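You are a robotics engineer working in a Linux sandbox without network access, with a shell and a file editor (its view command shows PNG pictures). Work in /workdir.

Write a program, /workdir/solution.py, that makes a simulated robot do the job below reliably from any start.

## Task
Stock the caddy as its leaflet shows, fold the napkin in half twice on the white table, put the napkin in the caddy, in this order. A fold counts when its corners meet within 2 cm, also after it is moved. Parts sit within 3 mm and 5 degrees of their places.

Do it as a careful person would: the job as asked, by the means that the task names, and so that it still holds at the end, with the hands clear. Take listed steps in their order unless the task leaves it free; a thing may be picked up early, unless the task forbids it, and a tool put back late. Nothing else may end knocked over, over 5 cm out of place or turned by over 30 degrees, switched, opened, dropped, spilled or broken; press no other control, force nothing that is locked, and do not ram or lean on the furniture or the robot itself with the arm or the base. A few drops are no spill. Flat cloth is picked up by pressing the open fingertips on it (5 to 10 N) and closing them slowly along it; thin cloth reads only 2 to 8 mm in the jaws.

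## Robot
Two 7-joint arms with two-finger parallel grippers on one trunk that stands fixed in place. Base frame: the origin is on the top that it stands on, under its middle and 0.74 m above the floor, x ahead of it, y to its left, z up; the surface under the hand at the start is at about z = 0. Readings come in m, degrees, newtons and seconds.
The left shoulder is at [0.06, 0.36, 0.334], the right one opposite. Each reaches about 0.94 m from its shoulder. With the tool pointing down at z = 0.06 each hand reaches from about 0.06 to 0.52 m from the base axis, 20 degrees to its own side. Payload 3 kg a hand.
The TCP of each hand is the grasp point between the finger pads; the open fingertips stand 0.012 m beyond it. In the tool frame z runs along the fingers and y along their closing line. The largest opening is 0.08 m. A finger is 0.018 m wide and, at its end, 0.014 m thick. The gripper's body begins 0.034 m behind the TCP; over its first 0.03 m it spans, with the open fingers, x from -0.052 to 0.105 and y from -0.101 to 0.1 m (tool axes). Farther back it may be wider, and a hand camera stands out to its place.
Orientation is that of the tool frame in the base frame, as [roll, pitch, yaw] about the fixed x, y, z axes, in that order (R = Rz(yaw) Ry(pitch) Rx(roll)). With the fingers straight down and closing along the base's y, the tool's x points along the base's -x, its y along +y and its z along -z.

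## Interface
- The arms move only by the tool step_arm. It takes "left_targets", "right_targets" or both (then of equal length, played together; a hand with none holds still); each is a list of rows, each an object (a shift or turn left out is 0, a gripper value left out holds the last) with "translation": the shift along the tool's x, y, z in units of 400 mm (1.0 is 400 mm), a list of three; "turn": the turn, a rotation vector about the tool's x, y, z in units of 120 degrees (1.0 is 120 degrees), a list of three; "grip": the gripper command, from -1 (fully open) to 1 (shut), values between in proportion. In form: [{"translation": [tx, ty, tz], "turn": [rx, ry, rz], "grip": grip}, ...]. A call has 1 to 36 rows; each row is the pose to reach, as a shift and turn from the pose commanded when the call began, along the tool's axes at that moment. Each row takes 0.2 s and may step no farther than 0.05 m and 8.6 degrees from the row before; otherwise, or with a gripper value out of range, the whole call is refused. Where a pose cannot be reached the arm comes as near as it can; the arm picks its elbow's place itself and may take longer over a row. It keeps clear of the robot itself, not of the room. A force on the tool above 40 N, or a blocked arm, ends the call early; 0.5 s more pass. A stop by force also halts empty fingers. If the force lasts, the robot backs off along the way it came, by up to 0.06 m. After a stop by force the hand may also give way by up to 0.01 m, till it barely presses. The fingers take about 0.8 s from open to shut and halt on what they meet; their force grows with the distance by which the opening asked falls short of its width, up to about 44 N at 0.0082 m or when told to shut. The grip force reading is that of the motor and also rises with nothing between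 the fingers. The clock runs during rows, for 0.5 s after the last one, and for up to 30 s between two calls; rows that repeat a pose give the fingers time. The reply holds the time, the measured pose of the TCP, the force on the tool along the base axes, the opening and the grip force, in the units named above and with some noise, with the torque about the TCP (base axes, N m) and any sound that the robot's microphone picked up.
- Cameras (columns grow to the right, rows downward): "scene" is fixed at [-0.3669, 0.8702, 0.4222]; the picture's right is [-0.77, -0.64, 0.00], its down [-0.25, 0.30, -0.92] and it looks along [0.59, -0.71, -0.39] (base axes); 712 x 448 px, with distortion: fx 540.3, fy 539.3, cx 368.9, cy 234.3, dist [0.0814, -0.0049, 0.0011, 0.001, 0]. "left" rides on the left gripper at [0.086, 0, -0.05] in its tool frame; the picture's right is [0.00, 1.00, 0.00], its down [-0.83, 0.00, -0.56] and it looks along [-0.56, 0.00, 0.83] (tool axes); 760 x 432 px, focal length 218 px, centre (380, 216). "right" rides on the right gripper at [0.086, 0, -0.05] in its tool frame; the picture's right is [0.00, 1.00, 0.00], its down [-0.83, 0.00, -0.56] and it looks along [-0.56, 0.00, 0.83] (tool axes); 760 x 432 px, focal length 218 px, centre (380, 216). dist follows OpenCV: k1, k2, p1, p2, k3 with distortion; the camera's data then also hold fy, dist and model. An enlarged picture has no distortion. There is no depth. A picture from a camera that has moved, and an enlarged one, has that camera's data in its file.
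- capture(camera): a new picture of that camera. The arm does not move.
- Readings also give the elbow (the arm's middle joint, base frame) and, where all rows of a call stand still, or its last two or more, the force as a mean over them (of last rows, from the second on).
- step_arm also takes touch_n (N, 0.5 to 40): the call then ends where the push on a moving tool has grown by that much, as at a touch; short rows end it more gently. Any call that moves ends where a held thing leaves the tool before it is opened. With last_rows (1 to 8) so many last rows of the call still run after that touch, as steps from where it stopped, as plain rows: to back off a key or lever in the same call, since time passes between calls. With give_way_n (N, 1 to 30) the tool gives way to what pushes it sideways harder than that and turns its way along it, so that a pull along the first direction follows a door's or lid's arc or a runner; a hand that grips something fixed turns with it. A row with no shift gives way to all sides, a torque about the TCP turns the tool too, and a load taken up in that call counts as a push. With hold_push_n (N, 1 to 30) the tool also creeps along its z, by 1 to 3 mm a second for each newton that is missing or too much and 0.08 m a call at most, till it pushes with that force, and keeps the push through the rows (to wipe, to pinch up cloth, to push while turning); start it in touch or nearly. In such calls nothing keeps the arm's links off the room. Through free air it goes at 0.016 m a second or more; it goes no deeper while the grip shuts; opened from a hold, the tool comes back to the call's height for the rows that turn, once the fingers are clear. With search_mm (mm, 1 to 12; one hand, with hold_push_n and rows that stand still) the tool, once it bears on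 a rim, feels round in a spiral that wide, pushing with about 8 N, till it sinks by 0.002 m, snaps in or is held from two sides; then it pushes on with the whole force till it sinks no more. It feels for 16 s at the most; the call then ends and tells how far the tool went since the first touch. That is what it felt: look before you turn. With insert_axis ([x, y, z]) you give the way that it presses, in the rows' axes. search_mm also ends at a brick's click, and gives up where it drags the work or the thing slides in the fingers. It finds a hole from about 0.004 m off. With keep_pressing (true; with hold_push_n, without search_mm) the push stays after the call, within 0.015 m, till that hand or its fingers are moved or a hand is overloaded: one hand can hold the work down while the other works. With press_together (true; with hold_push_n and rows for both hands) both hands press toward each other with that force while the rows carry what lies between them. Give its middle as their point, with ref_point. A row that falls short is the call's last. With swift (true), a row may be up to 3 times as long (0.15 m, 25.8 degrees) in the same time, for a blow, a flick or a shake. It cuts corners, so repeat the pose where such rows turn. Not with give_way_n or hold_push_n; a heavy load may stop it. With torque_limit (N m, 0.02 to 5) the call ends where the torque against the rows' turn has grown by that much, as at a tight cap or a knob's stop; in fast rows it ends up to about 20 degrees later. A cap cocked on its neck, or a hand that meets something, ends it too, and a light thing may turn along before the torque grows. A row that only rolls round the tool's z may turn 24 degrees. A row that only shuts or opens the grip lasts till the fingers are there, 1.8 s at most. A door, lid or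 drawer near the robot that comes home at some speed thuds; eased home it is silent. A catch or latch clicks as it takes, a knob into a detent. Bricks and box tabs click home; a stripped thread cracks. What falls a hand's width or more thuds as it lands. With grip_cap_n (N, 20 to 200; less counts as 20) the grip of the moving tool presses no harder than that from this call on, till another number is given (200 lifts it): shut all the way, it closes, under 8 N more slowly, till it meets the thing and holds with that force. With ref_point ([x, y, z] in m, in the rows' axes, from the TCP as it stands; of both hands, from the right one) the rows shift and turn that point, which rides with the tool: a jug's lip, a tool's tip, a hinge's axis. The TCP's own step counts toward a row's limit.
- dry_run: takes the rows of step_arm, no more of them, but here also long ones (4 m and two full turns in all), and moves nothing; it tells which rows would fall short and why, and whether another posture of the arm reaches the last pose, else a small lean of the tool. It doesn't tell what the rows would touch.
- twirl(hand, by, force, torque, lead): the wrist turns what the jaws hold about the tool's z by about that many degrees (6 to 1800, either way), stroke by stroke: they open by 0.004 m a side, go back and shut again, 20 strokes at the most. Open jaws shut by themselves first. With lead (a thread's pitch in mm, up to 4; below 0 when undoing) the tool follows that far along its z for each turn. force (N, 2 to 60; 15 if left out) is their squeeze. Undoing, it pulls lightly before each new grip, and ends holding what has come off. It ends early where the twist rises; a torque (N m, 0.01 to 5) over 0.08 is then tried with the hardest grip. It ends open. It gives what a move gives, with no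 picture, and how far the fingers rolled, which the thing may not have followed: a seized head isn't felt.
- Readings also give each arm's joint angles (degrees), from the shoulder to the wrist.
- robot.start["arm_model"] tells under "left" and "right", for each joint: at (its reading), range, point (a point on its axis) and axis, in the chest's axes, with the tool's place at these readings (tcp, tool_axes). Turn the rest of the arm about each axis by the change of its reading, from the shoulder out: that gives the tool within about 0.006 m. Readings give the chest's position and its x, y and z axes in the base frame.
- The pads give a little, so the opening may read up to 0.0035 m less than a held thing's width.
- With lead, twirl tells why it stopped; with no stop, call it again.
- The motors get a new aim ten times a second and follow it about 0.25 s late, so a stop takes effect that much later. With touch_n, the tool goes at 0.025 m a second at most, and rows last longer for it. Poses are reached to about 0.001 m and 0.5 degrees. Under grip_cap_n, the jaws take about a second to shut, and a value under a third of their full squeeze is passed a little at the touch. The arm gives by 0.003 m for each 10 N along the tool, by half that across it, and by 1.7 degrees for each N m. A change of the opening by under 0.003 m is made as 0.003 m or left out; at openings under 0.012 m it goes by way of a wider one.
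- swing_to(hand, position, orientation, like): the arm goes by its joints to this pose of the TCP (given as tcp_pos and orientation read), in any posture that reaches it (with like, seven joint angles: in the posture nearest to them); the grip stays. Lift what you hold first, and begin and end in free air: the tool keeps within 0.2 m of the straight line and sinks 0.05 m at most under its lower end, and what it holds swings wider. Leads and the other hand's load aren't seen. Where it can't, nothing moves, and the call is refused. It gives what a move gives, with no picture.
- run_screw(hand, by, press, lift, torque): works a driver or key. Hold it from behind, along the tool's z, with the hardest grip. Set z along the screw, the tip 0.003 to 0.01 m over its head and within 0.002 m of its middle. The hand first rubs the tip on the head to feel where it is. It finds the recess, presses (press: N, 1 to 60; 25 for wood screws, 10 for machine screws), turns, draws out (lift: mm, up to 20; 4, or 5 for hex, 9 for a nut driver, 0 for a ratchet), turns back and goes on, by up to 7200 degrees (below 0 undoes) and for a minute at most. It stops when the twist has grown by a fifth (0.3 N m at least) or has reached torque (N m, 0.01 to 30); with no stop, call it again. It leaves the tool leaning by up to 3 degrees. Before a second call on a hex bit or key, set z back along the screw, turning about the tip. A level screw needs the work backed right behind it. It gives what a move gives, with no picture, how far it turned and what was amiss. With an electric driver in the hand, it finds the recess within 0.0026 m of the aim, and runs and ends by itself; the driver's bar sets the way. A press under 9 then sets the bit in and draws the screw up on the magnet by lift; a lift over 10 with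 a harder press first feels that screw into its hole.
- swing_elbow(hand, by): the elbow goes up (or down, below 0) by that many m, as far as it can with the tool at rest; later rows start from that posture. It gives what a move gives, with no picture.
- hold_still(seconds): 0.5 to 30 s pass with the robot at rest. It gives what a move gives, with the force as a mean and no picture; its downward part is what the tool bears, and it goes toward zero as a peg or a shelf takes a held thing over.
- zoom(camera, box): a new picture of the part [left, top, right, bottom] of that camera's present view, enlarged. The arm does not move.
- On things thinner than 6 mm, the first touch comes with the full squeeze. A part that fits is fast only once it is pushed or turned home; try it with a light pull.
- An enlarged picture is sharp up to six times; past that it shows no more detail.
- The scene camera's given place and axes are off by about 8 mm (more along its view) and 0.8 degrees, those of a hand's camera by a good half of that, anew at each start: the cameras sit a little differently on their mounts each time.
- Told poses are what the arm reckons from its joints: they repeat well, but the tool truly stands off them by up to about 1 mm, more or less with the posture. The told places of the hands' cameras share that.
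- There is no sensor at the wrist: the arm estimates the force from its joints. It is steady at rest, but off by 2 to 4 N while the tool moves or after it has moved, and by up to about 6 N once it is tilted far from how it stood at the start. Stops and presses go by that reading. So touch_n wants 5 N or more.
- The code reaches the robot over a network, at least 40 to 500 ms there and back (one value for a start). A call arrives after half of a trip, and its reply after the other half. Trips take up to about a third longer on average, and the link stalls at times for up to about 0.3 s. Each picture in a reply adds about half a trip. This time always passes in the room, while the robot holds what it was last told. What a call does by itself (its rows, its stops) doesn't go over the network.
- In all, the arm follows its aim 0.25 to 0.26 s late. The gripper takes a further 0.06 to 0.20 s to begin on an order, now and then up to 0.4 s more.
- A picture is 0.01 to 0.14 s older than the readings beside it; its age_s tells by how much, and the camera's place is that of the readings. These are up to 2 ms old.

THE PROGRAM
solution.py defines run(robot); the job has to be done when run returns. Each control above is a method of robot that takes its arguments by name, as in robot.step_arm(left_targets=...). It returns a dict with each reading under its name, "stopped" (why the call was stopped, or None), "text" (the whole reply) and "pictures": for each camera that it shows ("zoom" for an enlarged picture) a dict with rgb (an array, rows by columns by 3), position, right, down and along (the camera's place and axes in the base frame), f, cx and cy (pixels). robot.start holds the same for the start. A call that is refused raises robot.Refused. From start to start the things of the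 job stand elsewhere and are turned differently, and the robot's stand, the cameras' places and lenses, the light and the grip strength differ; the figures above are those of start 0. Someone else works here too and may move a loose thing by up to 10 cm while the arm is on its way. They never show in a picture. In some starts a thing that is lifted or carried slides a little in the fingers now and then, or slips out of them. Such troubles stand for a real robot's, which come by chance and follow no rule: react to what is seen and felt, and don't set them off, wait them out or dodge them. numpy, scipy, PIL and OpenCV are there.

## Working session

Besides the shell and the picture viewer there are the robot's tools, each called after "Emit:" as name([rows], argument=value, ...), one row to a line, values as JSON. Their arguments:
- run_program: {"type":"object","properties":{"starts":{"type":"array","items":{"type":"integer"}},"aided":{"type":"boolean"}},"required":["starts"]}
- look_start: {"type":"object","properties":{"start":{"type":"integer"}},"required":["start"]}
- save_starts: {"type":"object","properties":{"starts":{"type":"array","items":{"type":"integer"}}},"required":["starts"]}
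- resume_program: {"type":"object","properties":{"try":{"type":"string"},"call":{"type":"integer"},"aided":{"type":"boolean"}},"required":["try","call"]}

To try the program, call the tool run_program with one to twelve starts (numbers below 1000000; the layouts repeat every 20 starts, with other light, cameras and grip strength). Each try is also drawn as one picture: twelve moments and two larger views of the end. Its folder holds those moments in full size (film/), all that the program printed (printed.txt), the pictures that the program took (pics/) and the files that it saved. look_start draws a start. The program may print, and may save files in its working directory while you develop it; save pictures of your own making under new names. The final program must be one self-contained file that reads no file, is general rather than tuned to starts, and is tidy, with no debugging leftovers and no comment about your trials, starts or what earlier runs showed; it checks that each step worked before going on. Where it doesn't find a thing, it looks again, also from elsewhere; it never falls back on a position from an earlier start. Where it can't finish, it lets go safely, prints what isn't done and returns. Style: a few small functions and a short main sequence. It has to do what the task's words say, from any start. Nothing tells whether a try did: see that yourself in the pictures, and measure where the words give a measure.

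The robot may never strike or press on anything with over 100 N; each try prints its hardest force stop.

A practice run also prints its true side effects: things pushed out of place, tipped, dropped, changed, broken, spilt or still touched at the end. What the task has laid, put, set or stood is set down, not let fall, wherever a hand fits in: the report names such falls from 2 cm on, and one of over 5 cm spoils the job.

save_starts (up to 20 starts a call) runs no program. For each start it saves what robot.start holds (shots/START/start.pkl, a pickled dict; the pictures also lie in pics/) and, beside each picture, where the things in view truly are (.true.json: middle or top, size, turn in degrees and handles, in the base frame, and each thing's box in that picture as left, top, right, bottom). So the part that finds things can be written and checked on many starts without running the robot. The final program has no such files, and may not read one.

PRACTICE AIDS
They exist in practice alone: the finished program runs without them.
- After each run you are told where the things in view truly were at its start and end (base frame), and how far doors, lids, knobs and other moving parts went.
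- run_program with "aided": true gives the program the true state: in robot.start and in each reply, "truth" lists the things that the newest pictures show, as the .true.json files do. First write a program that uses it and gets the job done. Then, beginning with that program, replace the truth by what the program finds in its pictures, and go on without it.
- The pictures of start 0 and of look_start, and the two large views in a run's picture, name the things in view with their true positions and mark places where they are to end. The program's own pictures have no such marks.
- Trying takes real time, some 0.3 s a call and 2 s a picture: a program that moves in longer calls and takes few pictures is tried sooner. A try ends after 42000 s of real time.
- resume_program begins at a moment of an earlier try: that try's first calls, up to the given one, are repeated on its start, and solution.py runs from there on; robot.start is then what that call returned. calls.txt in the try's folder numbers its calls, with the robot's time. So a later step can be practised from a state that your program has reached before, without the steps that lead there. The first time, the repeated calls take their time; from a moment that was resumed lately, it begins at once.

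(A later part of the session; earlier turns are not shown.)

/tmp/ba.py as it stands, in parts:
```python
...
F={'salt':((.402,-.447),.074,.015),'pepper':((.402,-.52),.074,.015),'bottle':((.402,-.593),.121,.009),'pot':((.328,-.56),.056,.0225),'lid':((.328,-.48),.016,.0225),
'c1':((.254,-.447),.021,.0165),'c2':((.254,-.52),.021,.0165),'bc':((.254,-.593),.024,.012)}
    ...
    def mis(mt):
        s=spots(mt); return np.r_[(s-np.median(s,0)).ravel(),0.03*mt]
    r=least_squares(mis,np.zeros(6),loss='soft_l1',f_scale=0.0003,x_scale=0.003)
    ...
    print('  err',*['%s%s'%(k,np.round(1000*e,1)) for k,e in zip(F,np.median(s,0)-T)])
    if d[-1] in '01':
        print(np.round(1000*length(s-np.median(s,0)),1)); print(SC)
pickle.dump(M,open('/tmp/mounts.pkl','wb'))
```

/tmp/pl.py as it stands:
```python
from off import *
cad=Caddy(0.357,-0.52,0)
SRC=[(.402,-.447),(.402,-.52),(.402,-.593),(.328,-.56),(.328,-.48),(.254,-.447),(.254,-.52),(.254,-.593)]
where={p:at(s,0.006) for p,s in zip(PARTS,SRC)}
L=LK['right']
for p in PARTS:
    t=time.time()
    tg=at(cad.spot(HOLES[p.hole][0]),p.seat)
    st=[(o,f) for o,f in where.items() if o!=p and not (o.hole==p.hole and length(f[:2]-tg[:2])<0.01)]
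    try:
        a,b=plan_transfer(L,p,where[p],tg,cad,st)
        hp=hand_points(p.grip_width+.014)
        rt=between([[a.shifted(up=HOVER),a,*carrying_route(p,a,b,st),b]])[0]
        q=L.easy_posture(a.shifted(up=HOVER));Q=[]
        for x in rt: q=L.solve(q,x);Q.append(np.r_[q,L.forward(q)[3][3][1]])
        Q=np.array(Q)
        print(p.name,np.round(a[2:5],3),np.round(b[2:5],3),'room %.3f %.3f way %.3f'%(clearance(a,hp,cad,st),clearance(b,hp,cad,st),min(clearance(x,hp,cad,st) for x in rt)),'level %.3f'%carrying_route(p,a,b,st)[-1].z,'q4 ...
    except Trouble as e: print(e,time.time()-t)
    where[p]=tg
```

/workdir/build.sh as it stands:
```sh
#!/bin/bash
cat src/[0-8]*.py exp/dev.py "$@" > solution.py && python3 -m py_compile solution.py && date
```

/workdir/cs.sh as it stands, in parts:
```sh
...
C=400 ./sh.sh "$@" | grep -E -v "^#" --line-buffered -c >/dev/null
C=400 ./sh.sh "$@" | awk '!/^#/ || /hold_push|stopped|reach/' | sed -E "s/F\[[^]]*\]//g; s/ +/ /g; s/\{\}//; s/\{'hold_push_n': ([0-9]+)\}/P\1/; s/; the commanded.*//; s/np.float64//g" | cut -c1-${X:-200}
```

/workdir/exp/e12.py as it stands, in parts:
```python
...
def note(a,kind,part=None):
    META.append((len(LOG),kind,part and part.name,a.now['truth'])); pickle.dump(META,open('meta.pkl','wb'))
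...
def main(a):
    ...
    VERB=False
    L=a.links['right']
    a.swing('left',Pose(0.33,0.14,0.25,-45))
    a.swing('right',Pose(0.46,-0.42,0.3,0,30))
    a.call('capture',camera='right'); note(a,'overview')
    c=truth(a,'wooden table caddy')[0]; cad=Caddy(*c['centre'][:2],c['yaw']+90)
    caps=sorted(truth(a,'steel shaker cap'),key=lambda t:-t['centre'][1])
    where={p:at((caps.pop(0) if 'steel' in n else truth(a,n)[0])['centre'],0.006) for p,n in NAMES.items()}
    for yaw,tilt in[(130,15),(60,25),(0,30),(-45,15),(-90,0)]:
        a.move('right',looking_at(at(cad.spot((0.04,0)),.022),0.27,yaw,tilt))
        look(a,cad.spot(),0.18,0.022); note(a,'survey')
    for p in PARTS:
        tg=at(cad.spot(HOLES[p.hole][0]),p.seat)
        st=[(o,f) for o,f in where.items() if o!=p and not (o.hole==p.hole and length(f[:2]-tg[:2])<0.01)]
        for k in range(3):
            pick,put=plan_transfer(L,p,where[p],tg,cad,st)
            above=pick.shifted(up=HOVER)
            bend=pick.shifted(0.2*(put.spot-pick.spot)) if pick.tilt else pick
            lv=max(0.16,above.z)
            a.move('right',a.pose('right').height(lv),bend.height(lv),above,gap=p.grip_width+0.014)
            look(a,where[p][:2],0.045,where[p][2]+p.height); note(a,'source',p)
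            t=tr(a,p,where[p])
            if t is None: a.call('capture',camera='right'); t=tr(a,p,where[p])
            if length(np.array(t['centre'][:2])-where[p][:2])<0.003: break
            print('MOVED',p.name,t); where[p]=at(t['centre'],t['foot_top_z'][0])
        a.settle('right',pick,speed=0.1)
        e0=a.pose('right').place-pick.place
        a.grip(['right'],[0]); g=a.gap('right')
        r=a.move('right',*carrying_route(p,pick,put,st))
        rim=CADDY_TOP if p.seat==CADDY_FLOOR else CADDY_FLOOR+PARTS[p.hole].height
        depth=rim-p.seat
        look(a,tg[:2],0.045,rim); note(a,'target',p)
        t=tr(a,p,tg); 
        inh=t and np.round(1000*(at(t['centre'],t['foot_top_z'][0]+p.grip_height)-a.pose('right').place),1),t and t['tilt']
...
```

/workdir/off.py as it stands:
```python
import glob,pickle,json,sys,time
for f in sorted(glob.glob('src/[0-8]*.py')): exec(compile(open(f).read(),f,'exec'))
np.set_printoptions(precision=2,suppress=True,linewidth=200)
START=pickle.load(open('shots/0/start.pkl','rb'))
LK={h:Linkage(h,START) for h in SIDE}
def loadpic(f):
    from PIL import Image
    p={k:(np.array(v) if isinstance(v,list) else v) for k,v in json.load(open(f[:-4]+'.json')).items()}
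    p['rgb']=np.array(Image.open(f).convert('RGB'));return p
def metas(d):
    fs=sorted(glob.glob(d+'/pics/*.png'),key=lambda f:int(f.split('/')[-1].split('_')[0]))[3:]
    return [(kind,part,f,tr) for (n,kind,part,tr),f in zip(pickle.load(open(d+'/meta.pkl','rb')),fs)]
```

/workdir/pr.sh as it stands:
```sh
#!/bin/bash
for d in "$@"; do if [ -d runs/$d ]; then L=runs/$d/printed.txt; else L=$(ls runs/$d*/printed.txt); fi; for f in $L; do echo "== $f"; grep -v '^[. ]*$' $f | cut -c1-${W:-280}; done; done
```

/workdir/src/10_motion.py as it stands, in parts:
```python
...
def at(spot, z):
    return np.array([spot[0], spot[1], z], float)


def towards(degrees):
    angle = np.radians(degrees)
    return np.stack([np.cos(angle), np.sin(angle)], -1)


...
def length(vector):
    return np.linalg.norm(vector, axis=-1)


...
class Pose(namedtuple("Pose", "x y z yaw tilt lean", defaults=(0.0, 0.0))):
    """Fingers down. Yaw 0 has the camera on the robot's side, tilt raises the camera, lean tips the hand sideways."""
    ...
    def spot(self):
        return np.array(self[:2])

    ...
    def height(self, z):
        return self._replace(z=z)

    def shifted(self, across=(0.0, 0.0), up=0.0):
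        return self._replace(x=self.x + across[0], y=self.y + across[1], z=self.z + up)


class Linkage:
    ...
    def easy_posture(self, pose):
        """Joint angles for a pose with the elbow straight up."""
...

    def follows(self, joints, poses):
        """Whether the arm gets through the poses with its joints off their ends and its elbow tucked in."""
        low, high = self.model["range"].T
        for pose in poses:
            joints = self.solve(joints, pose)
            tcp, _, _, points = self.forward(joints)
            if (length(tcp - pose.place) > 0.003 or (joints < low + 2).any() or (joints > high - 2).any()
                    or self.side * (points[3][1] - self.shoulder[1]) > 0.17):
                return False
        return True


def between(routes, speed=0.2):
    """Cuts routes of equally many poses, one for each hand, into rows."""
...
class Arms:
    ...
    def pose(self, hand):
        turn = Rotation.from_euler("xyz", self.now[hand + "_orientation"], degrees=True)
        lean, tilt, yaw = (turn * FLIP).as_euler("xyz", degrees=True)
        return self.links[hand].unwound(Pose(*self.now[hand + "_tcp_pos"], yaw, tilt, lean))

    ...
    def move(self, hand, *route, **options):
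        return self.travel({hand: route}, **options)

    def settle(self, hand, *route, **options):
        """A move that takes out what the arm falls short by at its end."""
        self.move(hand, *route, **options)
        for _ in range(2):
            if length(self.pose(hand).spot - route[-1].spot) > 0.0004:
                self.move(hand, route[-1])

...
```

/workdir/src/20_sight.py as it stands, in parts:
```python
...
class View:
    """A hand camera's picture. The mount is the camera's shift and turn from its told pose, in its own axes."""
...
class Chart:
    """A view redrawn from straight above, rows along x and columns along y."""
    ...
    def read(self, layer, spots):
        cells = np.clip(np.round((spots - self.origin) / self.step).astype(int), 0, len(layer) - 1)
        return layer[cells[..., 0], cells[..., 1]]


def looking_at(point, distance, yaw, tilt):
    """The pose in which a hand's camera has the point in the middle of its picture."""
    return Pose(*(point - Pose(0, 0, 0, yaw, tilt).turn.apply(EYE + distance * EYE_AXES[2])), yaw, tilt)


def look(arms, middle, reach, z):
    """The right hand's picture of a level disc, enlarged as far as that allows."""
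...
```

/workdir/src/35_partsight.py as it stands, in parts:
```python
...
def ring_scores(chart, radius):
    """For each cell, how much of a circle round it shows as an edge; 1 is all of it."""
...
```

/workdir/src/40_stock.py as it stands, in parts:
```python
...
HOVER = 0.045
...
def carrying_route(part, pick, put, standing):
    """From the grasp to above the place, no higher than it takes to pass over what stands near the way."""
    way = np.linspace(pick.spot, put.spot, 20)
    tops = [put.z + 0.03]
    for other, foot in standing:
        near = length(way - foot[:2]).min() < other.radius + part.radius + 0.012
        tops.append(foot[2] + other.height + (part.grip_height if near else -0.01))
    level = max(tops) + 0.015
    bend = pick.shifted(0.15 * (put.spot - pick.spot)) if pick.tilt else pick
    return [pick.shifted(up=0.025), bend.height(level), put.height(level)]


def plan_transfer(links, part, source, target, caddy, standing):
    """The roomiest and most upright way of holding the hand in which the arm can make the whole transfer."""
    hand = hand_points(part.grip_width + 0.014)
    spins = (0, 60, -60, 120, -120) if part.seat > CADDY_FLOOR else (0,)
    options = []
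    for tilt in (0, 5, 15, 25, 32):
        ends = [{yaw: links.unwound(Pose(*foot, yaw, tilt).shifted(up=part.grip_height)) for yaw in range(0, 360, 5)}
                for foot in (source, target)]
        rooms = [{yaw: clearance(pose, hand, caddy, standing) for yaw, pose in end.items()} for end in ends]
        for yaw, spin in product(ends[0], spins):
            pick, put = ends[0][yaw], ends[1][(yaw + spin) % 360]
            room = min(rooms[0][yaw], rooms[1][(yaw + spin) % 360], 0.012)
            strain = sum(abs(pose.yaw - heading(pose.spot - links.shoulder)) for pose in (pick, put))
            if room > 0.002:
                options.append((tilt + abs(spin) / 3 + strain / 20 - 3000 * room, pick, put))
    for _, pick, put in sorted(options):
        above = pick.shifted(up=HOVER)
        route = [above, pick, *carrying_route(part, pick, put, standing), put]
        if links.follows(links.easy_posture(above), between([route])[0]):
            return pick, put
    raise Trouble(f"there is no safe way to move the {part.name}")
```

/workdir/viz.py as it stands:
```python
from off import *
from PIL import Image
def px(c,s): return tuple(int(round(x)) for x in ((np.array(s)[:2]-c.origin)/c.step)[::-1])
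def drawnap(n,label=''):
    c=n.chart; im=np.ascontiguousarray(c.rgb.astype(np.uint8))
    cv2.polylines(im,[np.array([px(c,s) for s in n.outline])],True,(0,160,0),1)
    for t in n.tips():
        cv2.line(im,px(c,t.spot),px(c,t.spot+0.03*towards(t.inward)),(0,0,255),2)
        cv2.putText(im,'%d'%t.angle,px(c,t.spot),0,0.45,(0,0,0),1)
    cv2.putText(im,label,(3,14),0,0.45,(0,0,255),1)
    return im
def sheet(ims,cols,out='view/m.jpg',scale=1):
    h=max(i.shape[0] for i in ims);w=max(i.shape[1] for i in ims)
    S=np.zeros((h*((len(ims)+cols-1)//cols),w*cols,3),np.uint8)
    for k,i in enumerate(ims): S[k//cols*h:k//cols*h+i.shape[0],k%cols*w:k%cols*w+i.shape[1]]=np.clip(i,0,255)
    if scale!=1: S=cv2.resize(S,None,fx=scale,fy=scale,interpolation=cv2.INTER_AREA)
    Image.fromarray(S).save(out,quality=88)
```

```bash
cd /workdir && python3 - <<'E'
s=open('/tmp/ba.py').read()
s=s.replace("(s-np.median(s,0)).ravel()","(s-T)[:,3:].ravel()").replace("if d[-1] in '01':","if d[-1] in '07':").replace("print(np.round(1000*length(s-np.median(s,0)),1)); print(SC)","print(np.round(1000*(s-T).reshape(5,-1),1))")
open('/tmp/ba2.py','w').write(s)
E
python3 - < /tmp/ba2.py | sed -E 's/ +/ /g'
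python3 - <<'E'
from viz import *
M=pickle.load(open('/tmp/mounts.pkl','rb'))
exec(open('/tmp/ba.py').read().split('M={}')[0])
d='runs/014_start21';ims=[]
for k,p,f,_ in metas(d)[1:5]:
    v=View(loadpic(f),M[d])
    for n,(s,z,r) in list(F.items()):
        if n in('c2','h1','h2'): continue
        c=Chart(v,np.array(s),0.03,z,0.00036); im=np.ascontiguousarray(np.clip(255*(c.rgb/255)**0.7,0,255).astype(np.uint8))
        for a in towards(np.arange(0,360,30)): cv2.circle(im,px(c,s+r*a),1,(0,255,0),-1)
        ims.append(im)
sheet(ims,9)
E
```

```text
start20 [ 2.48 5.53 -6.77] [-0.85 0.18 0.23] 0.7s
 err salt[ 1.8 -1.1] pepper[-0.5 0.2] bottle[0.4 0.6] pot[ 0.7 -0.7] lid[ 0.7 -0.3] c1[ 1. -0.1] c2[ 0.4 -0.2] bc[ 0.5 -0.5] h0[ 1. -0.1] h1[ 0.8 -0.1] h2[ 1.2 -0.5] h3[ 1.1 -1.3]
[[ 1.8 -8.6 2.8 -4.8 0.2 -0.7 0.4 -1.4 1.8 -2.3 2.6 -2.4 2.1 -1.9 0.5 -1. 1. -0.9 0.7 -1. 1.2 -1.2 1.1 -2.7]
 [ 0. -2. -0.9 -2. 0.4 1.5 0.3 -0.2 0.7 -0.6 1. -0.6 0.4 -0.4 -1.2 -0.6 1. -0.2 1.1 -0.1 1.4 -1. 1.2 -2. ]
 [ 0.6 -1.1 -0.5 0.2 0.9 2.6 0.7 -0.2 0.6 -0.3 0.2 0.1 0. -0.1 0.4 -0.5 0.4 -0.1 0.7 0.1 1.1 -0.2 1.1 -1.3]
 [ 2.3 1.9 -1.9 2.5 -1.1 0.6 0.9 -0.7 0.5 0.1 0.5 0.3 0.3 -0.2 0.5 -0.3 0.9 0.3 0.8 0.5 0.7 -0.4 0.4 -0.7]
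 [ 2. 1.1 1.4 7. 2.4 -8.1 1.4 -0.7 1.7 0.6 1.1 -0.1 1.4 0.1 0.8 0.9 2.3 -0.1 2.1 -0.3 1.5 -0.5 0.9 -0.3]]
start21 [ 2.96 -1.36 -3.81] [-0.09 -0.38 0.25] 0.7s
 err salt[ 0.6 -1. ] pepper[-1.6 0.2] bottle[0.4 1. ] pot[ 0.1 -0.6] lid[ 0.5 -0.2] c1[ 0.3 -0.1] c2[ 0.1 -0.5] bc[ 0.2 -0.1] h0[ 0.7 -0.2] h1[ 0.2 -0. ] h2[ 0.9 -0.7] h3[ 0.2 -1.4]
start22 [ 2.64 3.04 -0.59] [-0.21 0.98 0.15] 0.6s
 err salt[ 1.1 -0. ] pepper[-0.2 -0. ] bottle[0.1 1.3] pot[ 0.8 -0.7] lid[ 1.1 -0.1] c1[0.8 0.1] c2[ 0.1 -0.3] bc[ 0.4 -0.2] h0[ 0.8 -0.1] h1[0.7 0.3] h2[ 1.2 -0.4] h3[ 0.3 -1. ]
start23 [-2.23 3.45 -1.24] [-0.63 0.09 0.05] 0.6s
 err salt[2.3 0.5] pepper[ 0.8 -0.4] bottle[1.8 1. ] pot[ 1.5 -0.3] lid[1.4 0.2] c1[0.6 0.5] c2[0.7 0. ] bc[ 1.5 -0.3] h0[1.3 0.2] h1[2.4 1. ] h2[2.4 0.2] h3[ 1.4 -1.8]
start24 [ 6.35 2.15 -1.13] [-0.3 -0.39 -0.41] 0.6s
 err salt[-0.4 -0.7] pepper[-1.9 0.6] bottle[0.2 1.4] pot[-0.1 -0.5] lid[0.1 0.1] c1[-0.1 0. ] c2[ 0. -0.2] bc[0.1 0.2] h0[-0.5 -0.6] h1[-0.3 0.5] h2[ 0. -0.3] h3[-0.1 -0.9]
start25 [-2.16 3.04 -0.95] [ 0.17 -0.55 -0.43] 0.6s
 err salt[0.4 0.4] pepper[-0.5 0.6] bottle[0.5 1.7] pot[0.6 0.2] lid[0.4 0.7] c1[0.6 0.6] c2[0.2 0.3] bc[0.8 0.4] h0[0.7 2.1] h1[0.8 1.6] h2[1.1 0.9] h3[0.9 0.4]
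start26 [-0.83 3.41 -4.63] [ 0.03 -0.28 -0.1 ] 0.6s
 err salt[-0.2 -1.2] pepper[-1.2 0.2] bottle[0.4 0.5] pot[ 0.1 -0. ] lid[0.2 0.2] c1[ 0.2 -0. ] c2[ 0.1 -0. ] bc[0.6 0.2] h0[0.2 0.6] h1[0.1 0.4] h2[ 0.4 -0.3] h3[ 0.1 -0.3]
start27 [-0.65 -5.18 0.52] [-0.4 0.14 0.48] 0.6s
 err salt[-0.9 -0.1] pepper[-1.8 0.3] bottle[-0.5 1.8] pot[-0. -0.1] lid[0. 0.3] c1[-0.2 0.2] c2[-0.2 0.3] bc[-0.5 0.3] h0[-0.8 0.2] h1[-1.1 1. ] h2[-1.1 0.9] h3[-0.7 0.4]
[[ -0.1 -0.4 0.7 -3.1 0.8 0.9 -0. 0.7 0.5 0.7 -2.3 1.4 -2. 1.4 -1. 0.8 -0.8 -0.2 -1.1 -0.1 -1.1 1.2 0.4 0.5]
 [ 0. -0.1 -1.8 -0.8 0.1 1.3 0. 0.3 0. 0.6 -0.2 0.8 -0.2 1.2 0.2 0.6 -0.6 0.2 -1. 1.2 -0.7 1.1 -0.7 -0.8]
 [ -1. -0.3 -3.1 0.3 -0.8 2.1 -0. -0.1 0.2 0.2 0. 0.2 0.1 0.3 0.2 0.3 -0.7 0.1 -0.6 1. -0.1 0.8 -0.3 0.4]
 [ -0.9 1.3 -3.4 2.1 -18. 1.8 -0.5 -0.3 -0.5 0.3 -0.1 0.2 -0.2 0.2 -0.5 0.2 -1.6 0.5 -1.3 0.9 -1.2 0.2 -0.9 -0.1]
 [ -0.9 1.4 -0. 3.3 -0.5 13.6 -1.1 -1.9 -0.7 0.1 -1.2 -0.6 -1.4 -0.8 -1.1 0.1 -1.8 1.5 -1.2 1.5 -1.1 0.9 -1.1 0.5]]
```

View /workdir/view/m.jpg

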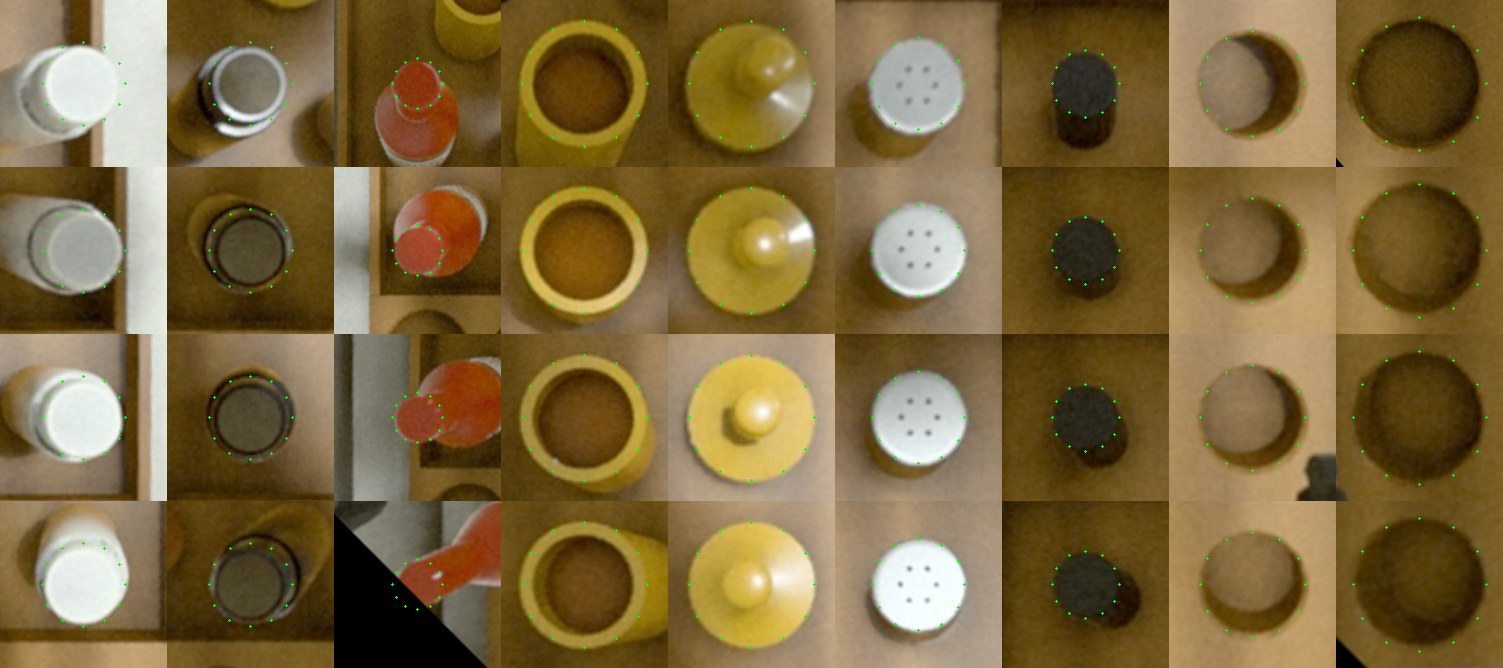

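```bash
cd /workdir
python3 - <<'E'
from viz import *
M=pickle.load(open('/tmp/mounts.pkl','rb'))
exec(open('/tmp/ba.py').read().split('M={}')[0])
key={'salt shaker':('salt','h0'),'pepper shaker':('pepper','h1'),'sauce bottle':('bottle','h2'),'honey pot':('pot','h3')}
acc={}
for d in sorted(M):
    for k,p,f,_ in metas(d):
        if k in('source','target'): names=[key[p][k=='target']]
        elif k=='survey': names=['lid','c1','bc']
        else: continue
        v=View(loadpic(f),M[d])
        for n in names:
            s,z,r=F[n]; c=Chart(v,np.array(s),r+0.008,z,0.0003); m=length(c.grid-s)<0.003
            rs=r+np.arange(-0.0055,0.0021,0.0005)
            acc.setdefault(n,[]).append([(ring_scores(c,x)*m).max() for x in rs])
for n,a in acc.items(): print(n,*['%.1f:%d'%(1000*F[n][2]-5.5+.5*i,100*x) for i,x in enumerate(np.mean(a,0))])
E
```

```text
lid 17.0:5 17.5:8 18.0:11 18.5:13 19.0:16 19.5:20 20.0:25 20.5:30 21.0:41 21.5:45 22.0:53 22.5:64 23.0:65 23.5:53 24.0:47 24.5:42
c1 11.0:12 11.5:14 12.0:17 12.5:18 13.0:21 13.5:25 14.0:33 14.5:38 15.0:38 15.5:48 16.0:51 16.5:59 17.0:70 17.5:57 18.0:43 18.5:38
bc 6.5:14 7.0:16 7.5:18 8.0:21 8.5:25 9.0:28 9.5:30 10.0:33 10.5:41 11.0:51 11.5:61 12.0:52 12.5:42 13.0:35 13.5:30 14.0:27
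salt 9.5:20 10.0:21 10.5:24 11.0:39 11.5:44 12.0:37 12.5:37 13.0:44 13.5:40 14.0:37 14.5:34 15.0:27 15.5:24 16.0:24 16.5:21 17.0:20
h0 13.5:18 14.0:20 14.5:25 15.0:25 15.5:23 16.0:25 16.5:26 17.0:30 17.5:32 18.0:54 18.5:55 19.0:45 19.5:44 20.0:54 20.5:29 21.0:22
pepper 9.5:23 10.0:26 10.5:28 11.0:37 11.5:57 12.0:46 12.5:46 13.0:44 13.5:40 14.0:36 14.5:38 15.0:36 15.5:35 16.0:32 16.5:29 17.0:28
h1 13.5:13 14.0:15 14.5:18 15.0:20 15.5:23 16.0:25 16.5:29 17.0:34 17.5:38 18.0:54 18.5:53 19.0:40 19.5:46 20.0:49 20.5:31 21.0:21
bottle 3.5:13 4.0:15 4.5:16 5.0:18 5.5:19 6.0:22 6.5:26 7.0:40 7.5:30 8.0:32 8.5:41 9.0:25 9.5:19 10.0:14 10.5:12 11.0:11
h2 15.5:4 16.0:6 16.5:7 17.0:10 17.5:14 18.0:16 18.5:18 19.0:21 19.5:25 20.0:30 20.5:31 21.0:30 21.5:29 22.0:27 22.5:22 23.0:17
pot 17.0:31 17.5:32 18.0:38 18.5:55 19.0:29 19.5:22 20.0:22 20.5:28 21.0:26 21.5:22 22.0:25 22.5:41 23.0:44 23.5:29 24.0:24 24.5:20
h3 18.5:17 19.0:18 19.5:19 20.0:23 20.5:25 21.0:26 21.5:26 22.0:26 22.5:28 23.0:35 23.5:34 24.0:36 24.5:30 25.0:36 25.5:24 26.0:17
```

```bash
cd /workdir && python3 - <<'E'
s=open('src/10_motion.py').read()
s=s.replace("def follows(self, joints, poses):","def follows(self, joints, poses, spare=0.5):").replace("(joints < low + 2).any() or (joints > high - 2).any()","min(*(joints - low), *(high - joints)) < spare")
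open('src/10_motion.py','w').write(s)
s=open('src/40_stock.py').read()
s=s.replace('''        above = pick.shifted(up=HOVER)
        route = [above, pick, *carrying_route(part, pick, put, standing), put]
        if links.follows(links.easy_posture(above), between([route])[0]):
''','''        route = [pick, *carrying_route(part, pick, put, standing), put]
        if links.follows(links.easy_posture(put), between([route[::-1]])[0], 2.5):
''').replace("other.radius + part.radius + 0.012","other.radius + part.radius + 0.015")
open('src/40_stock.py','w').write(s)
s=open('exp/e12.py').read()
s=s.replace('''    for yaw,tilt in[(130,15),(60,25),(0,30),(-45,15),(-90,0)]:
        a.move('right',looking_at(at(cad.spot((0.04,0)),.022),0.27,yaw,tilt))
        look(a,cad.spot(),0.18,0.022); note(a,'survey')''','''    for yaw in(140,50,-40,-130):
        a.move('right',Pose(*cad.spot((0.015,0)),0.21,yaw))
        look(a,cad.spot(),0.19,0.03); note(a,'survey')''')
s=s.replace('''            above=pick.shifted(up=HOVER)
            bend=pick.shifted(0.2*(put.spot-pick.spot)) if pick.tilt else pick
            lv=max(0.16,above.z)
            a.move('right',a.pose('right').height(lv),bend.height(lv),above,gap=p.grip_width+0.014)
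''','''            rt=carrying_route(p,pick,put,st)
            a.move('right',a.pose('right').height(0.16),put.shifted(0.5*(pick.spot-put.spot)).height(0.16),rt[1],gap=p.grip_width+0.014)
''').replace("a.settle('right',pick,speed=0.1)","a.settle('right',rt[0],pick,speed=0.12)")
open('exp/e12.py','w').write(s)
E
python3 - < /tmp/pl.py; ./build.sh exp/e12.py
```

```text
salt shaker [  0.05 -30.     0.  ] [  0.05 -30.     0.  ] room 0.012 0.012 way 0.012 level 0.126 q4 164.8 elb -0.39 0.2s
pepper shaker [   0.05 -120.      0.  ] [   0.05 -120.      0.  ] room 0.013 0.012 way 0.012 level 0.126 q4 160.4 elb -0.42 0.2s
sauce bottle [  0.11 -60.     0.  ] [  0.11 -60.     0.  ] room 0.016 0.026 way 0.016 level 0.157 q4 153.8 elb -0.42 0.2s
honey pot [  0.05 -65.     0.  ] [  0.05 -65.     0.  ] room 0.025 0.003 way 0.003 level 0.184 q4 168.0 elb -0.46 0.2s
honey pot lid [  0.03 -90.     5.  ] [  0.08 -90.     5.  ] room 0.021 0.004 way 0.004 level 0.164 q4 171.6 elb -0.43 0.5s
salt cap [  0.02 -40.    25.  ] [  0.08 -40.    25.  ] room 0.007 0.010 way 0.007 level 0.126 q4 171.3 elb -0.42 3.1s
pepper cap [ 0.02 45.   25.  ] [ 0.08 45.   25.  ] room 0.007 0.008 way 0.007 level 0.126 q4 171.6 elb -0.45 1.7s
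sauce cap [  0.02 -80.     5.  ] [  0.12 -80.     5.  ] room 0.009 0.032 way 0.009 level 0.167 q4 169.2 elb -0.48 0.4s
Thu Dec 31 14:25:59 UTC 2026
```

Emit:
run_program(starts=[28,29,30,31,32,33], aided=true)

```text
start 28: the program ran to its end; ended at 228 s after 127 calls; force stops 0; side effects: none; picture: runs/015_start28/film.png
truly, at the start (base frame, m): white salt shaker middle [0.402, -0.447, 0.04], turned 90.0 degrees; black pepper shaker middle [0.402, -0.52, 0.04], turned 90.0 degrees; hot sauce bottle middle [0.402, -0.593, 0.064], turned -90.0 degrees; honey pot middle [0.328, -0.56, 0.031], turned 90.0 degrees; honey pot lid middle [0.328, -0.48, 0.021], turned 90.0 degrees; steel shaker cap middle [0.254, -0.447, 0.014], turned 90.0 degrees; steel shaker cap middle [0.254, -0.52, 0.014], turned 90.0 degrees; black sauce cap middle [0.254, -0.593, 0.015], turned 90.0 degrees; napkin middle [0.411, -0.239, 0.024], its own corners [[0.364, -0.354, 0.004], [0.411, -0.261, 0.001], [0.502, -0.132, 0.001], [0.342, -0.228, 0.006]], 22% lying open; white table top [0.365, -0.085, 0.0], turned -90.0 degrees; caddy top [0.328, -0.52, 0.006], turned -90.0 degrees; wooden table caddy middle [0.357, -0.52, 0.011], turned -90.0 degrees; leaflet middle [0.66, 0.186, 0.133], turned -88.0 degrees
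truly, at the end (base frame, m): white salt shaker middle [0.478, -0.434, 0.04], turned 91.0 degrees; black pepper shaker middle [0.478, -0.491, 0.04], turned 90.0 degrees; hot sauce bottle middle [0.477, -0.548, 0.064], turned -91.0 degrees; honey pot middle [0.477, -0.607, 0.031], turned 90.0 degrees; honey pot lid middle [0.477, -0.606, 0.065], turned 90.0 degrees; steel shaker cap middle [0.478, -0.434, 0.072], turned 90.0 degrees; steel shaker cap middle [0.478, -0.491, 0.072], turned 90.0 degrees; black sauce cap middle [0.477, -0.548, 0.115], turned 90.0 degrees; napkin middle [0.411, -0.239, 0.024], its own corners [[0.364, -0.354, 0.004], [0.411, -0.261, 0.001], [0.502, -0.132, 0.001], [0.342, -0.228, 0.006]], 22% lying open; white table top [0.365, -0.085, 0.0], turned -90.0 degrees; caddy top [0.329, -0.52, 0.006], turned -90.0 degrees; blue shorts middle [0.334, 0.352, 0.04], its own corners (two of the hem, then the upper outer ends) [[0.391, 0.168, 0.034], [0.407, 0.186, 0.042], [0.487, 0.3, 0.033], [0.487, 0.289, 0.042]], the middle of its top edge [0.495, 0.48, 0.048], 33% lying open; folded beige shorts middle [0.346, 0.325, 0.024], turned -89.0 degrees; folded grey shorts middle [0.338, 0.322, 0.008], turned -91.0 degrees; wooden table caddy middle [0.358, -0.52, 0.011], turned -90.0 degrees; leaflet middle [0.66, 0.186, 0.133], turned -88.0 degrees

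start 29: the program ran to its end; ended at 174 s after 124 calls; force stops 0; side effects: none; picture: runs/015_start29/film.png
truly, at the start (base frame, m): white salt shaker middle [0.402, -0.447, 0.04], turned 90.0 degrees; black pepper shaker middle [0.402, -0.52, 0.04], turned 90.0 degrees; hot sauce bottle middle [0.402, -0.593, 0.064], turned -90.0 degrees; honey pot middle [0.328, -0.56, 0.031], turned 90.0 degrees; honey pot lid middle [0.328, -0.48, 0.021], turned 90.0 degrees; steel shaker cap middle [0.254, -0.447, 0.014], turned 90.0 degrees; steel shaker cap middle [0.254, -0.52, 0.014], turned 90.0 degrees; black sauce cap middle [0.254, -0.593, 0.015], turned 90.0 degrees; napkin middle [0.411, -0.239, 0.024], its own corners [[0.364, -0.354, 0.004], [0.411, -0.261, 0.001], [0.502, -0.132, 0.001], [0.342, -0.228, 0.006]], 22% lying open; white table top [0.365, -0.085, 0.0], turned -90.0 degrees; caddy top [0.328, -0.52, 0.006], turned -90.0 degrees; wooden table caddy middle [0.357, -0.52, 0.011], turned -90.0 degrees; leaflet middle [0.626, 0.28, 0.133], turned -89.0 degrees
truly, at the end (base frame, m): white salt shaker middle [0.478, -0.433, 0.04], turned 90.0 degrees; black pepper shaker middle [0.478, -0.491, 0.04], turned 91.0 degrees; hot sauce bottle middle [0.478, -0.548, 0.064], turned -90.0 degrees; honey pot middle [0.477, -0.606, 0.031], turned 90.0 degrees; honey pot lid middle [0.478, -0.606, 0.065], turned 90.0 degrees; steel shaker cap middle [0.478, -0.433, 0.072], turned 91.0 degrees; steel shaker cap middle [0.478, -0.491, 0.072], turned 90.0 degrees; black sauce cap middle [0.478, -0.548, 0.115], turned 90.0 degrees; napkin middle [0.411, -0.239, 0.024], its own corners [[0.364, -0.354, 0.004], [0.411, -0.261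, 0.001], [0.502, -0.132, 0.001], [0.342, -0.228, 0.006]], 22% lying open; white table top [0.365, -0.085, 0.0], turned -90.0 degrees; caddy top [0.328, -0.52, 0.006], turned -90.0 degrees; blue shorts middle [0.334, 0.352, 0.04], its own corners (two of the hem, then the upper outer ends) [[0.391, 0.168, 0.034], [0.407, 0.186, 0.042], [0.487, 0.3, 0.033], [0.487, 0.289, 0.042]], the middle of its top edge [0.495, 0.48, 0.048], 33% lying open; folded beige shorts middle [0.346, 0.325, 0.024], turned -89.0 degrees; folded grey shorts middle [0.338, 0.322, 0.008], turned -91.0 degrees; wooden table caddy middle [0.357, -0.52, 0.011], turned -90.0 degrees; leaflet middle [0.626, 0.28, 0.133], turned -89.0 degrees

start 30: the program ran to its end; ended at 195 s after 129 calls; force stops 0; side effects: none; picture: runs/015_start30/film.png
truly, at the start (base frame, m): white salt shaker middle [0.402, -0.447, 0.04], turned 90.0 degrees; black pepper shaker middle [0.402, -0.52, 0.04], turned 90.0 degrees; hot sauce bottle middle [0.402, -0.593, 0.064], turned -90.0 degrees; honey pot middle [0.328, -0.56, 0.031], turned 90.0 degrees; honey pot lid middle [0.328, -0.48, 0.021], turned 90.0 degrees; steel shaker cap middle [0.254, -0.447, 0.014], turned 90.0 degrees; steel shaker cap middle [0.254, -0.52, 0.014], turned 90.0 degrees; black sauce cap middle [0.254, -0.593, 0.015], turned 90.0 degrees; napkin middle [0.411, -0.239, 0.024], its own corners [[0.364, -0.354, 0.004], [0.411, -0.261, 0.001], [0.502, -0.132, 0.001], [0.342, -0.228, 0.006]], 22% lying open; white table top [0.365, -0.085, 0.0], turned -90.0 degrees; caddy top [0.328, -0.52, 0.006], turned -90.0 degrees; wooden table caddy middle [0.357, -0.52, 0.011], turned -90.0 degrees; leaflet middle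 [0.64, 0.301, 0.133], turned -91.0 degrees
truly, at the end (base frame, m): white salt shaker middle [0.478, -0.434, 0.04], turned 92.0 degrees; black pepper shaker middle [0.478, -0.491, 0.04], turned 90.0 degrees; hot sauce bottle middle [0.477, -0.549, 0.064], turned -90.0 degrees; honey pot middle [0.477, -0.607, 0.031], turned 89.0 degrees; honey pot lid middle [0.477, -0.607, 0.065], turned 90.0 degrees; steel shaker cap middle [0.478, -0.434, 0.072], turned 93.0 degrees; steel shaker cap middle [0.478, -0.491, 0.072], turned 90.0 degrees; black sauce cap middle [0.477, -0.549, 0.115], turned 90.0 degrees; napkin middle [0.411, -0.239, 0.024], its own corners [[0.364, -0.354, 0.004], [0.411, -0.261, 0.001], [0.502, -0.132, 0.001], [0.342, -0.228, 0.006]], 22% lying open; white table top [0.365, -0.085, 0.0], turned -90.0 degrees; caddy top [0.328, -0.52, 0.006], turned -90.0 degrees; blue shorts middle [0.334, 0.352, 0.04], its own corners (two of the hem, then the upper outer ends) [[0.391, 0.168, 0.034], [0.407, 0.186, 0.042], [0.487, 0.3, 0.033], [0.487, 0.289, 0.042]], the middle of its top edge [0.495, 0.48, 0.048], 33% lying open; folded beige shorts middle [0.346, 0.325, 0.024], turned -89.0 degrees; folded grey shorts middle [0.338, 0.322, 0.008], turned -91.0 degrees; wooden table caddy middle [0.357, -0.52, 0.011], turned -90.0 degrees; leaflet middle [0.64, 0.301, 0.133], turned -91.0 degrees

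start 31: the program ran to its end; ended at 195 s after 121 calls; force stops 0; side effects: none; picture: runs/015_start31/film.png
truly, at the start (base frame, m): white salt shaker middle [0.402, -0.447, 0.04], turned 90.0 degrees; black pepper shaker middle [0.402, -0.52, 0.04], turned 90.0 degrees; hot sauce bottle middle [0.402, -0.593, 0.064], turned -90.0 degrees; honey pot middle [0.328, -0.56, 0.031], turned 90.0 degrees; honey pot lid middle [0.328, -0.48, 0.021], turned 90.0 degrees; steel shaker cap middle [0.254, -0.447, 0.014], turned 90.0 degrees; steel shaker cap middle [0.254, -0.52, 0.014], turned 90.0 degrees; black sauce cap middle [0.254, -0.593, 0.015], turned 90.0 degrees; napkin middle [0.411, -0.239, 0.024], its own corners [[0.364, -0.354, 0.004], [0.411, -0.261, 0.001], [0.502, -0.132, 0.001], [0.342, -0.228, 0.006]], 22% lying open; white table top [0.365, -0.085, 0.0], turned -90.0 degrees; caddy top [0.328, -0.52, 0.006], turned -90.0 degrees; wooden table caddy middle [0.357, -0.52, 0.011], turned -90.0 degrees; leaflet middle [0.65, 0.236, 0.133], turned -101.0 degrees
truly, at the end (base frame, m): white salt shaker middle [0.478, -0.433, 0.04], turned 91.0 degrees; black pepper shaker middle [0.478, -0.491, 0.04], turned 90.0 degrees; hot sauce bottle middle [0.478, -0.548, 0.064], turned -91.0 degrees; honey pot middle [0.477, -0.607, 0.031], turned 90.0 degrees; honey pot lid middle [0.477, -0.607, 0.065], turned 89.0 degrees; steel shaker cap middle [0.478, -0.433, 0.072], turned 93.0 degrees; steel shaker cap middle [0.478, -0.491, 0.072], turned 90.0 degrees; black sauce cap middle [0.478, -0.548, 0.115], turned 89.0 degrees; napkin middle [0.411, -0.239, 0.024], its own corners [[0.364, -0.354, 0.004], [0.411, -0.261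, 0.001], [0.502, -0.132, 0.001], [0.342, -0.228, 0.006]], 22% lying open; white table top [0.365, -0.085, 0.0], turned -90.0 degrees; caddy top [0.329, -0.52, 0.006], turned -90.0 degrees; blue shorts middle [0.334, 0.352, 0.04], its own corners (two of the hem, then the upper outer ends) [[0.391, 0.168, 0.034], [0.407, 0.186, 0.042], [0.487, 0.3, 0.033], [0.487, 0.289, 0.042]], the middle of its top edge [0.495, 0.48, 0.048], 33% lying open; folded beige shorts middle [0.346, 0.325, 0.024], turned -89.0 degrees; folded grey shorts middle [0.338, 0.322, 0.008], turned -91.0 degrees; wooden table caddy middle [0.358, -0.52, 0.011], turned -90.0 degrees; leaflet middle [0.65, 0.236, 0.133], turned -101.0 degrees

start 32: the program ran to its end; ended at 217 s after 122 calls; force stops 0; side effects: none; picture: runs/015_start32/film.png
truly, at the start (base frame, m): white salt shaker middle [0.402, -0.447, 0.04], turned 90.0 degrees; black pepper shaker middle [0.402, -0.52, 0.04], turned 90.0 degrees; hot sauce bottle middle [0.402, -0.593, 0.064], turned -90.0 degrees; honey pot middle [0.328, -0.56, 0.031], turned 90.0 degrees; honey pot lid middle [0.328, -0.48, 0.021], turned 90.0 degrees; steel shaker cap middle [0.254, -0.447, 0.014], turned 90.0 degrees; steel shaker cap middle [0.254, -0.52, 0.014], turned 90.0 degrees; black sauce cap middle [0.254, -0.593, 0.015], turned 90.0 degrees; napkin middle [0.411, -0.239, 0.024], its own corners [[0.364, -0.354, 0.004], [0.411, -0.261, 0.001], [0.502, -0.132, 0.001], [0.342, -0.228, 0.006]], 22% lying open; white table top [0.365, -0.085, 0.0], turned -90.0 degrees; caddy top [0.328, -0.52, 0.006], turned -90.0 degrees; wooden table caddy middle [0.357, -0.52, 0.011], turned -90.0 degrees; leaflet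 middle [0.625, 0.179, 0.133], turned -93.0 degrees
truly, at the end (base frame, m): white salt shaker middle [0.478, -0.434, 0.04], turned 91.0 degrees; black pepper shaker middle [0.478, -0.491, 0.04], turned 90.0 degrees; hot sauce bottle middle [0.478, -0.549, 0.064], turned -90.0 degrees; honey pot middle [0.477, -0.607, 0.031], turned 90.0 degrees; honey pot lid middle [0.477, -0.606, 0.065], turned 89.0 degrees; steel shaker cap middle [0.478, -0.434, 0.072], turned 91.0 degrees; steel shaker cap middle [0.478, -0.491, 0.072], turned 90.0 degrees; black sauce cap middle [0.478, -0.549, 0.115], turned 90.0 degrees; napkin middle [0.411, -0.239, 0.024], its own corners [[0.364, -0.354, 0.004], [0.411, -0.261, 0.001], [0.502, -0.132, 0.001], [0.342, -0.228, 0.006]], 22% lying open; white table top [0.365, -0.085, 0.0], turned -90.0 degrees; caddy top [0.329, -0.52, 0.006], turned -90.0 degrees; blue shorts middle [0.334, 0.352, 0.04], its own corners (two of the hem, then the upper outer ends) [[0.391, 0.168, 0.034], [0.407, 0.186, 0.042], [0.487, 0.3, 0.033], [0.487, 0.289, 0.042]], the middle of its top edge [0.495, 0.48, 0.048], 33% lying open; folded beige shorts middle [0.346, 0.325, 0.024], turned -89.0 degrees; folded grey shorts middle [0.338, 0.322, 0.008], turned -91.0 degrees; wooden table caddy middle [0.358, -0.52, 0.011], turned -90.0 degrees; leaflet middle [0.625, 0.179, 0.133], turned -93.0 degrees

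start 33: the program ran to its end; ended at 177 s after 121 calls; force stops 0; side effects: none; picture: runs/015_start33/film.png
truly, at the start (base frame, m): white salt shaker middle [0.402, -0.447, 0.04], turned 90.0 degrees; black pepper shaker middle [0.402, -0.52, 0.04], turned 90.0 degrees; hot sauce bottle middle [0.402, -0.593, 0.064], turned -90.0 degrees; honey pot middle [0.328, -0.56, 0.031], turned 90.0 degrees; honey pot lid middle [0.328, -0.48, 0.021], turned 90.0 degrees; steel shaker cap middle [0.254, -0.447, 0.014], turned 90.0 degrees; steel shaker cap middle [0.254, -0.52, 0.014], turned 90.0 degrees; black sauce cap middle [0.254, -0.593, 0.015], turned 90.0 degrees; napkin middle [0.411, -0.239, 0.024], its own corners [[0.364, -0.354, 0.004], [0.411, -0.261, 0.001], [0.502, -0.132, 0.001], [0.342, -0.228, 0.006]], 22% lying open; white table top [0.365, -0.085, 0.0], turned -90.0 degrees; caddy top [0.328, -0.52, 0.006], turned -90.0 degrees; wooden table caddy middle [0.357, -0.52, 0.011], turned -90.0 degrees; leaflet middle [0.671, 0.192, 0.133], turned -86.0 degrees
truly, at the end (base frame, m): white salt shaker middle [0.478, -0.434, 0.04], turned 91.0 degrees; black pepper shaker middle [0.479, -0.491, 0.04], turned 91.0 degrees; hot sauce bottle middle [0.478, -0.548, 0.064], turned -90.0 degrees; honey pot middle [0.478, -0.606, 0.031], turned 90.0 degrees; honey pot lid middle [0.479, -0.606, 0.065], turned 90.0 degrees; steel shaker cap middle [0.478, -0.434, 0.072], turned 91.0 degrees; steel shaker cap middle [0.479, -0.491, 0.072], turned 90.0 degrees; black sauce cap middle [0.478, -0.548, 0.115], turned 90.0 degrees; napkin middle [0.411, -0.239, 0.024], its own corners [[0.364, -0.354, 0.004], [0.411, -0.261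, 0.001], [0.502, -0.132, 0.001], [0.342, -0.228, 0.006]], 22% lying open; white table top [0.365, -0.085, 0.0], turned -90.0 degrees; caddy top [0.329, -0.52, 0.006], turned -90.0 degrees; blue shorts middle [0.334, 0.352, 0.04], its own corners (two of the hem, then the upper outer ends) [[0.391, 0.168, 0.034], [0.407, 0.186, 0.042], [0.487, 0.3, 0.033], [0.487, 0.289, 0.042]], the middle of its top edge [0.495, 0.48, 0.048], 33% lying open; folded beige shorts middle [0.346, 0.325, 0.024], turned -89.0 degrees; folded grey shorts middle [0.338, 0.322, 0.008], turned -91.0 degrees; wooden table caddy middle [0.358, -0.52, 0.011], turned -90.0 degrees; leaflet middle [0.671, 0.192, 0.133], turned -86.0 degrees
```

```bash
cd /workdir && W=230 ./pr.sh 015 | sed -E 's/array//; s/np.float64//g; s/e[01] \[[^]]*\]//g; s/[()]//g; s/ +/ /g' | grep -v -E "^(salt sh|pepper sh|sauce bo)"
```

```text
== runs/015_start28/printed.txt
honey pot t 112.5 gap 0.0445 inhand [ 0.1, -0.2, -0.4], 1 z [0.1] [0.477, -0.607], 0, 0.006
honey pot lid t 136.9 gap 0.0159 inhand [-0.8, 0.7, 0.3], 0 z [-0.2] [0.477, -0.606], 0, 0.05
salt cap t 165.4 gap 0.0328 inhand [ 0. , -0.7, -0.4], 0 z [1.4] True, -0.1 [0.478, -0.434], 0, 0.064
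pepper cap t 193.3 gap 0.0327 inhand [-0.2, 0.2, -0.1], 0 z [1.7] True, 0.2 [0.478, -0.491], 0, 0.064
sauce cap t 223.3 gap 0.023 inhand [-0.4, 0.1, -0.4], 0 z [1.9] True, 0.0 [0.477, -0.548], 0, 0.106
real 815.5977523326874 14:40:50
== runs/015_start29/printed.txt
honey pot t 83.6 gap 0.0446 inhand [-0.1, 0.4, 0.6], 1 z [-0.7] [0.477, -0.606], 0, 0.006
honey pot lid t 99.2 gap 0.016 inhand [0.1, 0.7, 0.5], 0 z [-0.4] [0.477, -0.606], 0, 0.05
salt cap t 122.7 gap 0.0329 inhand [ 0.1, 0.8, -0.2], 0 z [0.9] True, -0.3 [0.477, -0.433], 0, 0.064
pepper cap t 146.6 gap 0.0329 inhand [-0.2, 0.2, -0.2], 0 z [1.5] True, -0.5 [0.478, -0.491], 0, 0.064
sauce cap t 170.3 gap 0.0232 inhand [-0.2, 0.2, -0.2], 1 z [1.4] True, -1.0 [0.478, -0.548], 0, 0.106
real 660.4954106807709 14:38:15
== runs/015_start30/printed.txt
honey pot t 95.7 gap 0.0447 inhand [ 0.2, -0.5, -0.2], 0 z [0.3] [0.477, -0.607], 0, 0.006
honey pot lid t 113.0 gap 0.016 inhand [ 0.3, 0.7, -1.5], 1 z [0.8] [0.477, -0.607], 0, 0.05
salt cap t 139.9 gap 0.0329 inhand [-0.4, -0.2, -0.5], 0 z [1.6] True, -2.9 [0.478, -0.434], 0, 0.064
pepper cap t 164.9 gap 0.0328 inhand [-0.4, 0.3, -0.2], 1 z [1.0] True, -2.3 [0.478, -0.491], 0, 0.064
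sauce cap t 191.1 gap 0.0231 inhand [-0.6, -1. , -0.9], 1 z [1.8] True, 0.1 [0.477, -0.549], 0, 0.106
real 706.0591962337494 14:39:01
== runs/015_start31/printed.txt
honey pot t 98.3 gap 0.0446 inhand [ 0.1, -0.5, 1.4], 0 z [-0.4] [0.477, -0.608], 0, 0.006
honey pot lid t 115.5 gap 0.016 inhand [ 0.3, 0.7, -0.6], 0 z [0.7] [0.477, -0.606], 0, 0.05
salt cap t 140.2 gap 0.0329 inhand [-0.6, 0.4, -0.1], 0 z [1.2] True, -3.5 [0.478, -0.433], 0, 0.064
pepper cap t 164.8 gap 0.0328 inhand [0.1, 0. , 0.7], 0 z [0.9] True, -3.1 [0.478, -0.491], 0, 0.064
sauce cap t 190.6 gap 0.0232 inhand [ 0.4, 0.5, -0.4], 1 z [1.5] True, -3.3 [0.478, -0.548], 0, 0.106
real 690.9984648227692 14:38:47
== runs/015_start32/printed.txt
honey pot t 108.9 gap 0.0445 inhand [ 0. , 0.5, -0.9], 1 z [0.4] [0.477, -0.607], 0, 0.006
honey pot lid t 127.5 gap 0.016 inhand [-0.3, -0.2, -0.2], 1 z [0.4] [0.477, -0.606], 0, 0.05
salt cap t 155.6 gap 0.0328 inhand [ 0. , -0.9, 0. ], 0 z [1.4] True, -0.3 [0.478, -0.433], 0, 0.064
pepper cap t 182.9 gap 0.0328 inhand [0.5, 0.1, 0. ], 1 z [1.7] True, 0.3 [0.478, -0.49], 0, 0.064
sauce cap t 211.9 gap 0.023 inhand [ 0.2, -0.3, 0.7], 0 z [0.9] True, -0.4 [0.478, -0.549], 0, 0.106
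real 807.7555141448975 14:40:45
== runs/015_start33/printed.txt
honey pot t 87.5 gap 0.0445 inhand [-0.2, 0.2, -0.9], 0 z [0.5] [0.478, -0.606], 0, 0.006
honey pot lid t 105.7 gap 0.016 inhand [0.5, 0.9, 1.2], 1 z [-1.2] [0.478, -0.606], 0, 0.05
salt cap t 128.1 gap 0.033 inhand [0.5, 0.6, 0.9], 0 z [0.7] True, -1.2 [0.478, -0.434], 0, 0.064
pepper cap t 150.1 gap 0.0326 inhand [ 0.6, -0.3, 0.6], 0 z [1.0] True, -0.2 [0.478, -0.491], 0, 0.064
sauce cap t 173.0 gap 0.023 inhand [0.2, 0.3, 1.1], 0 z [0.6] True, -1.7 [0.478, -0.548], 0, 0.106
real 644.8880372047424 14:38:02
```

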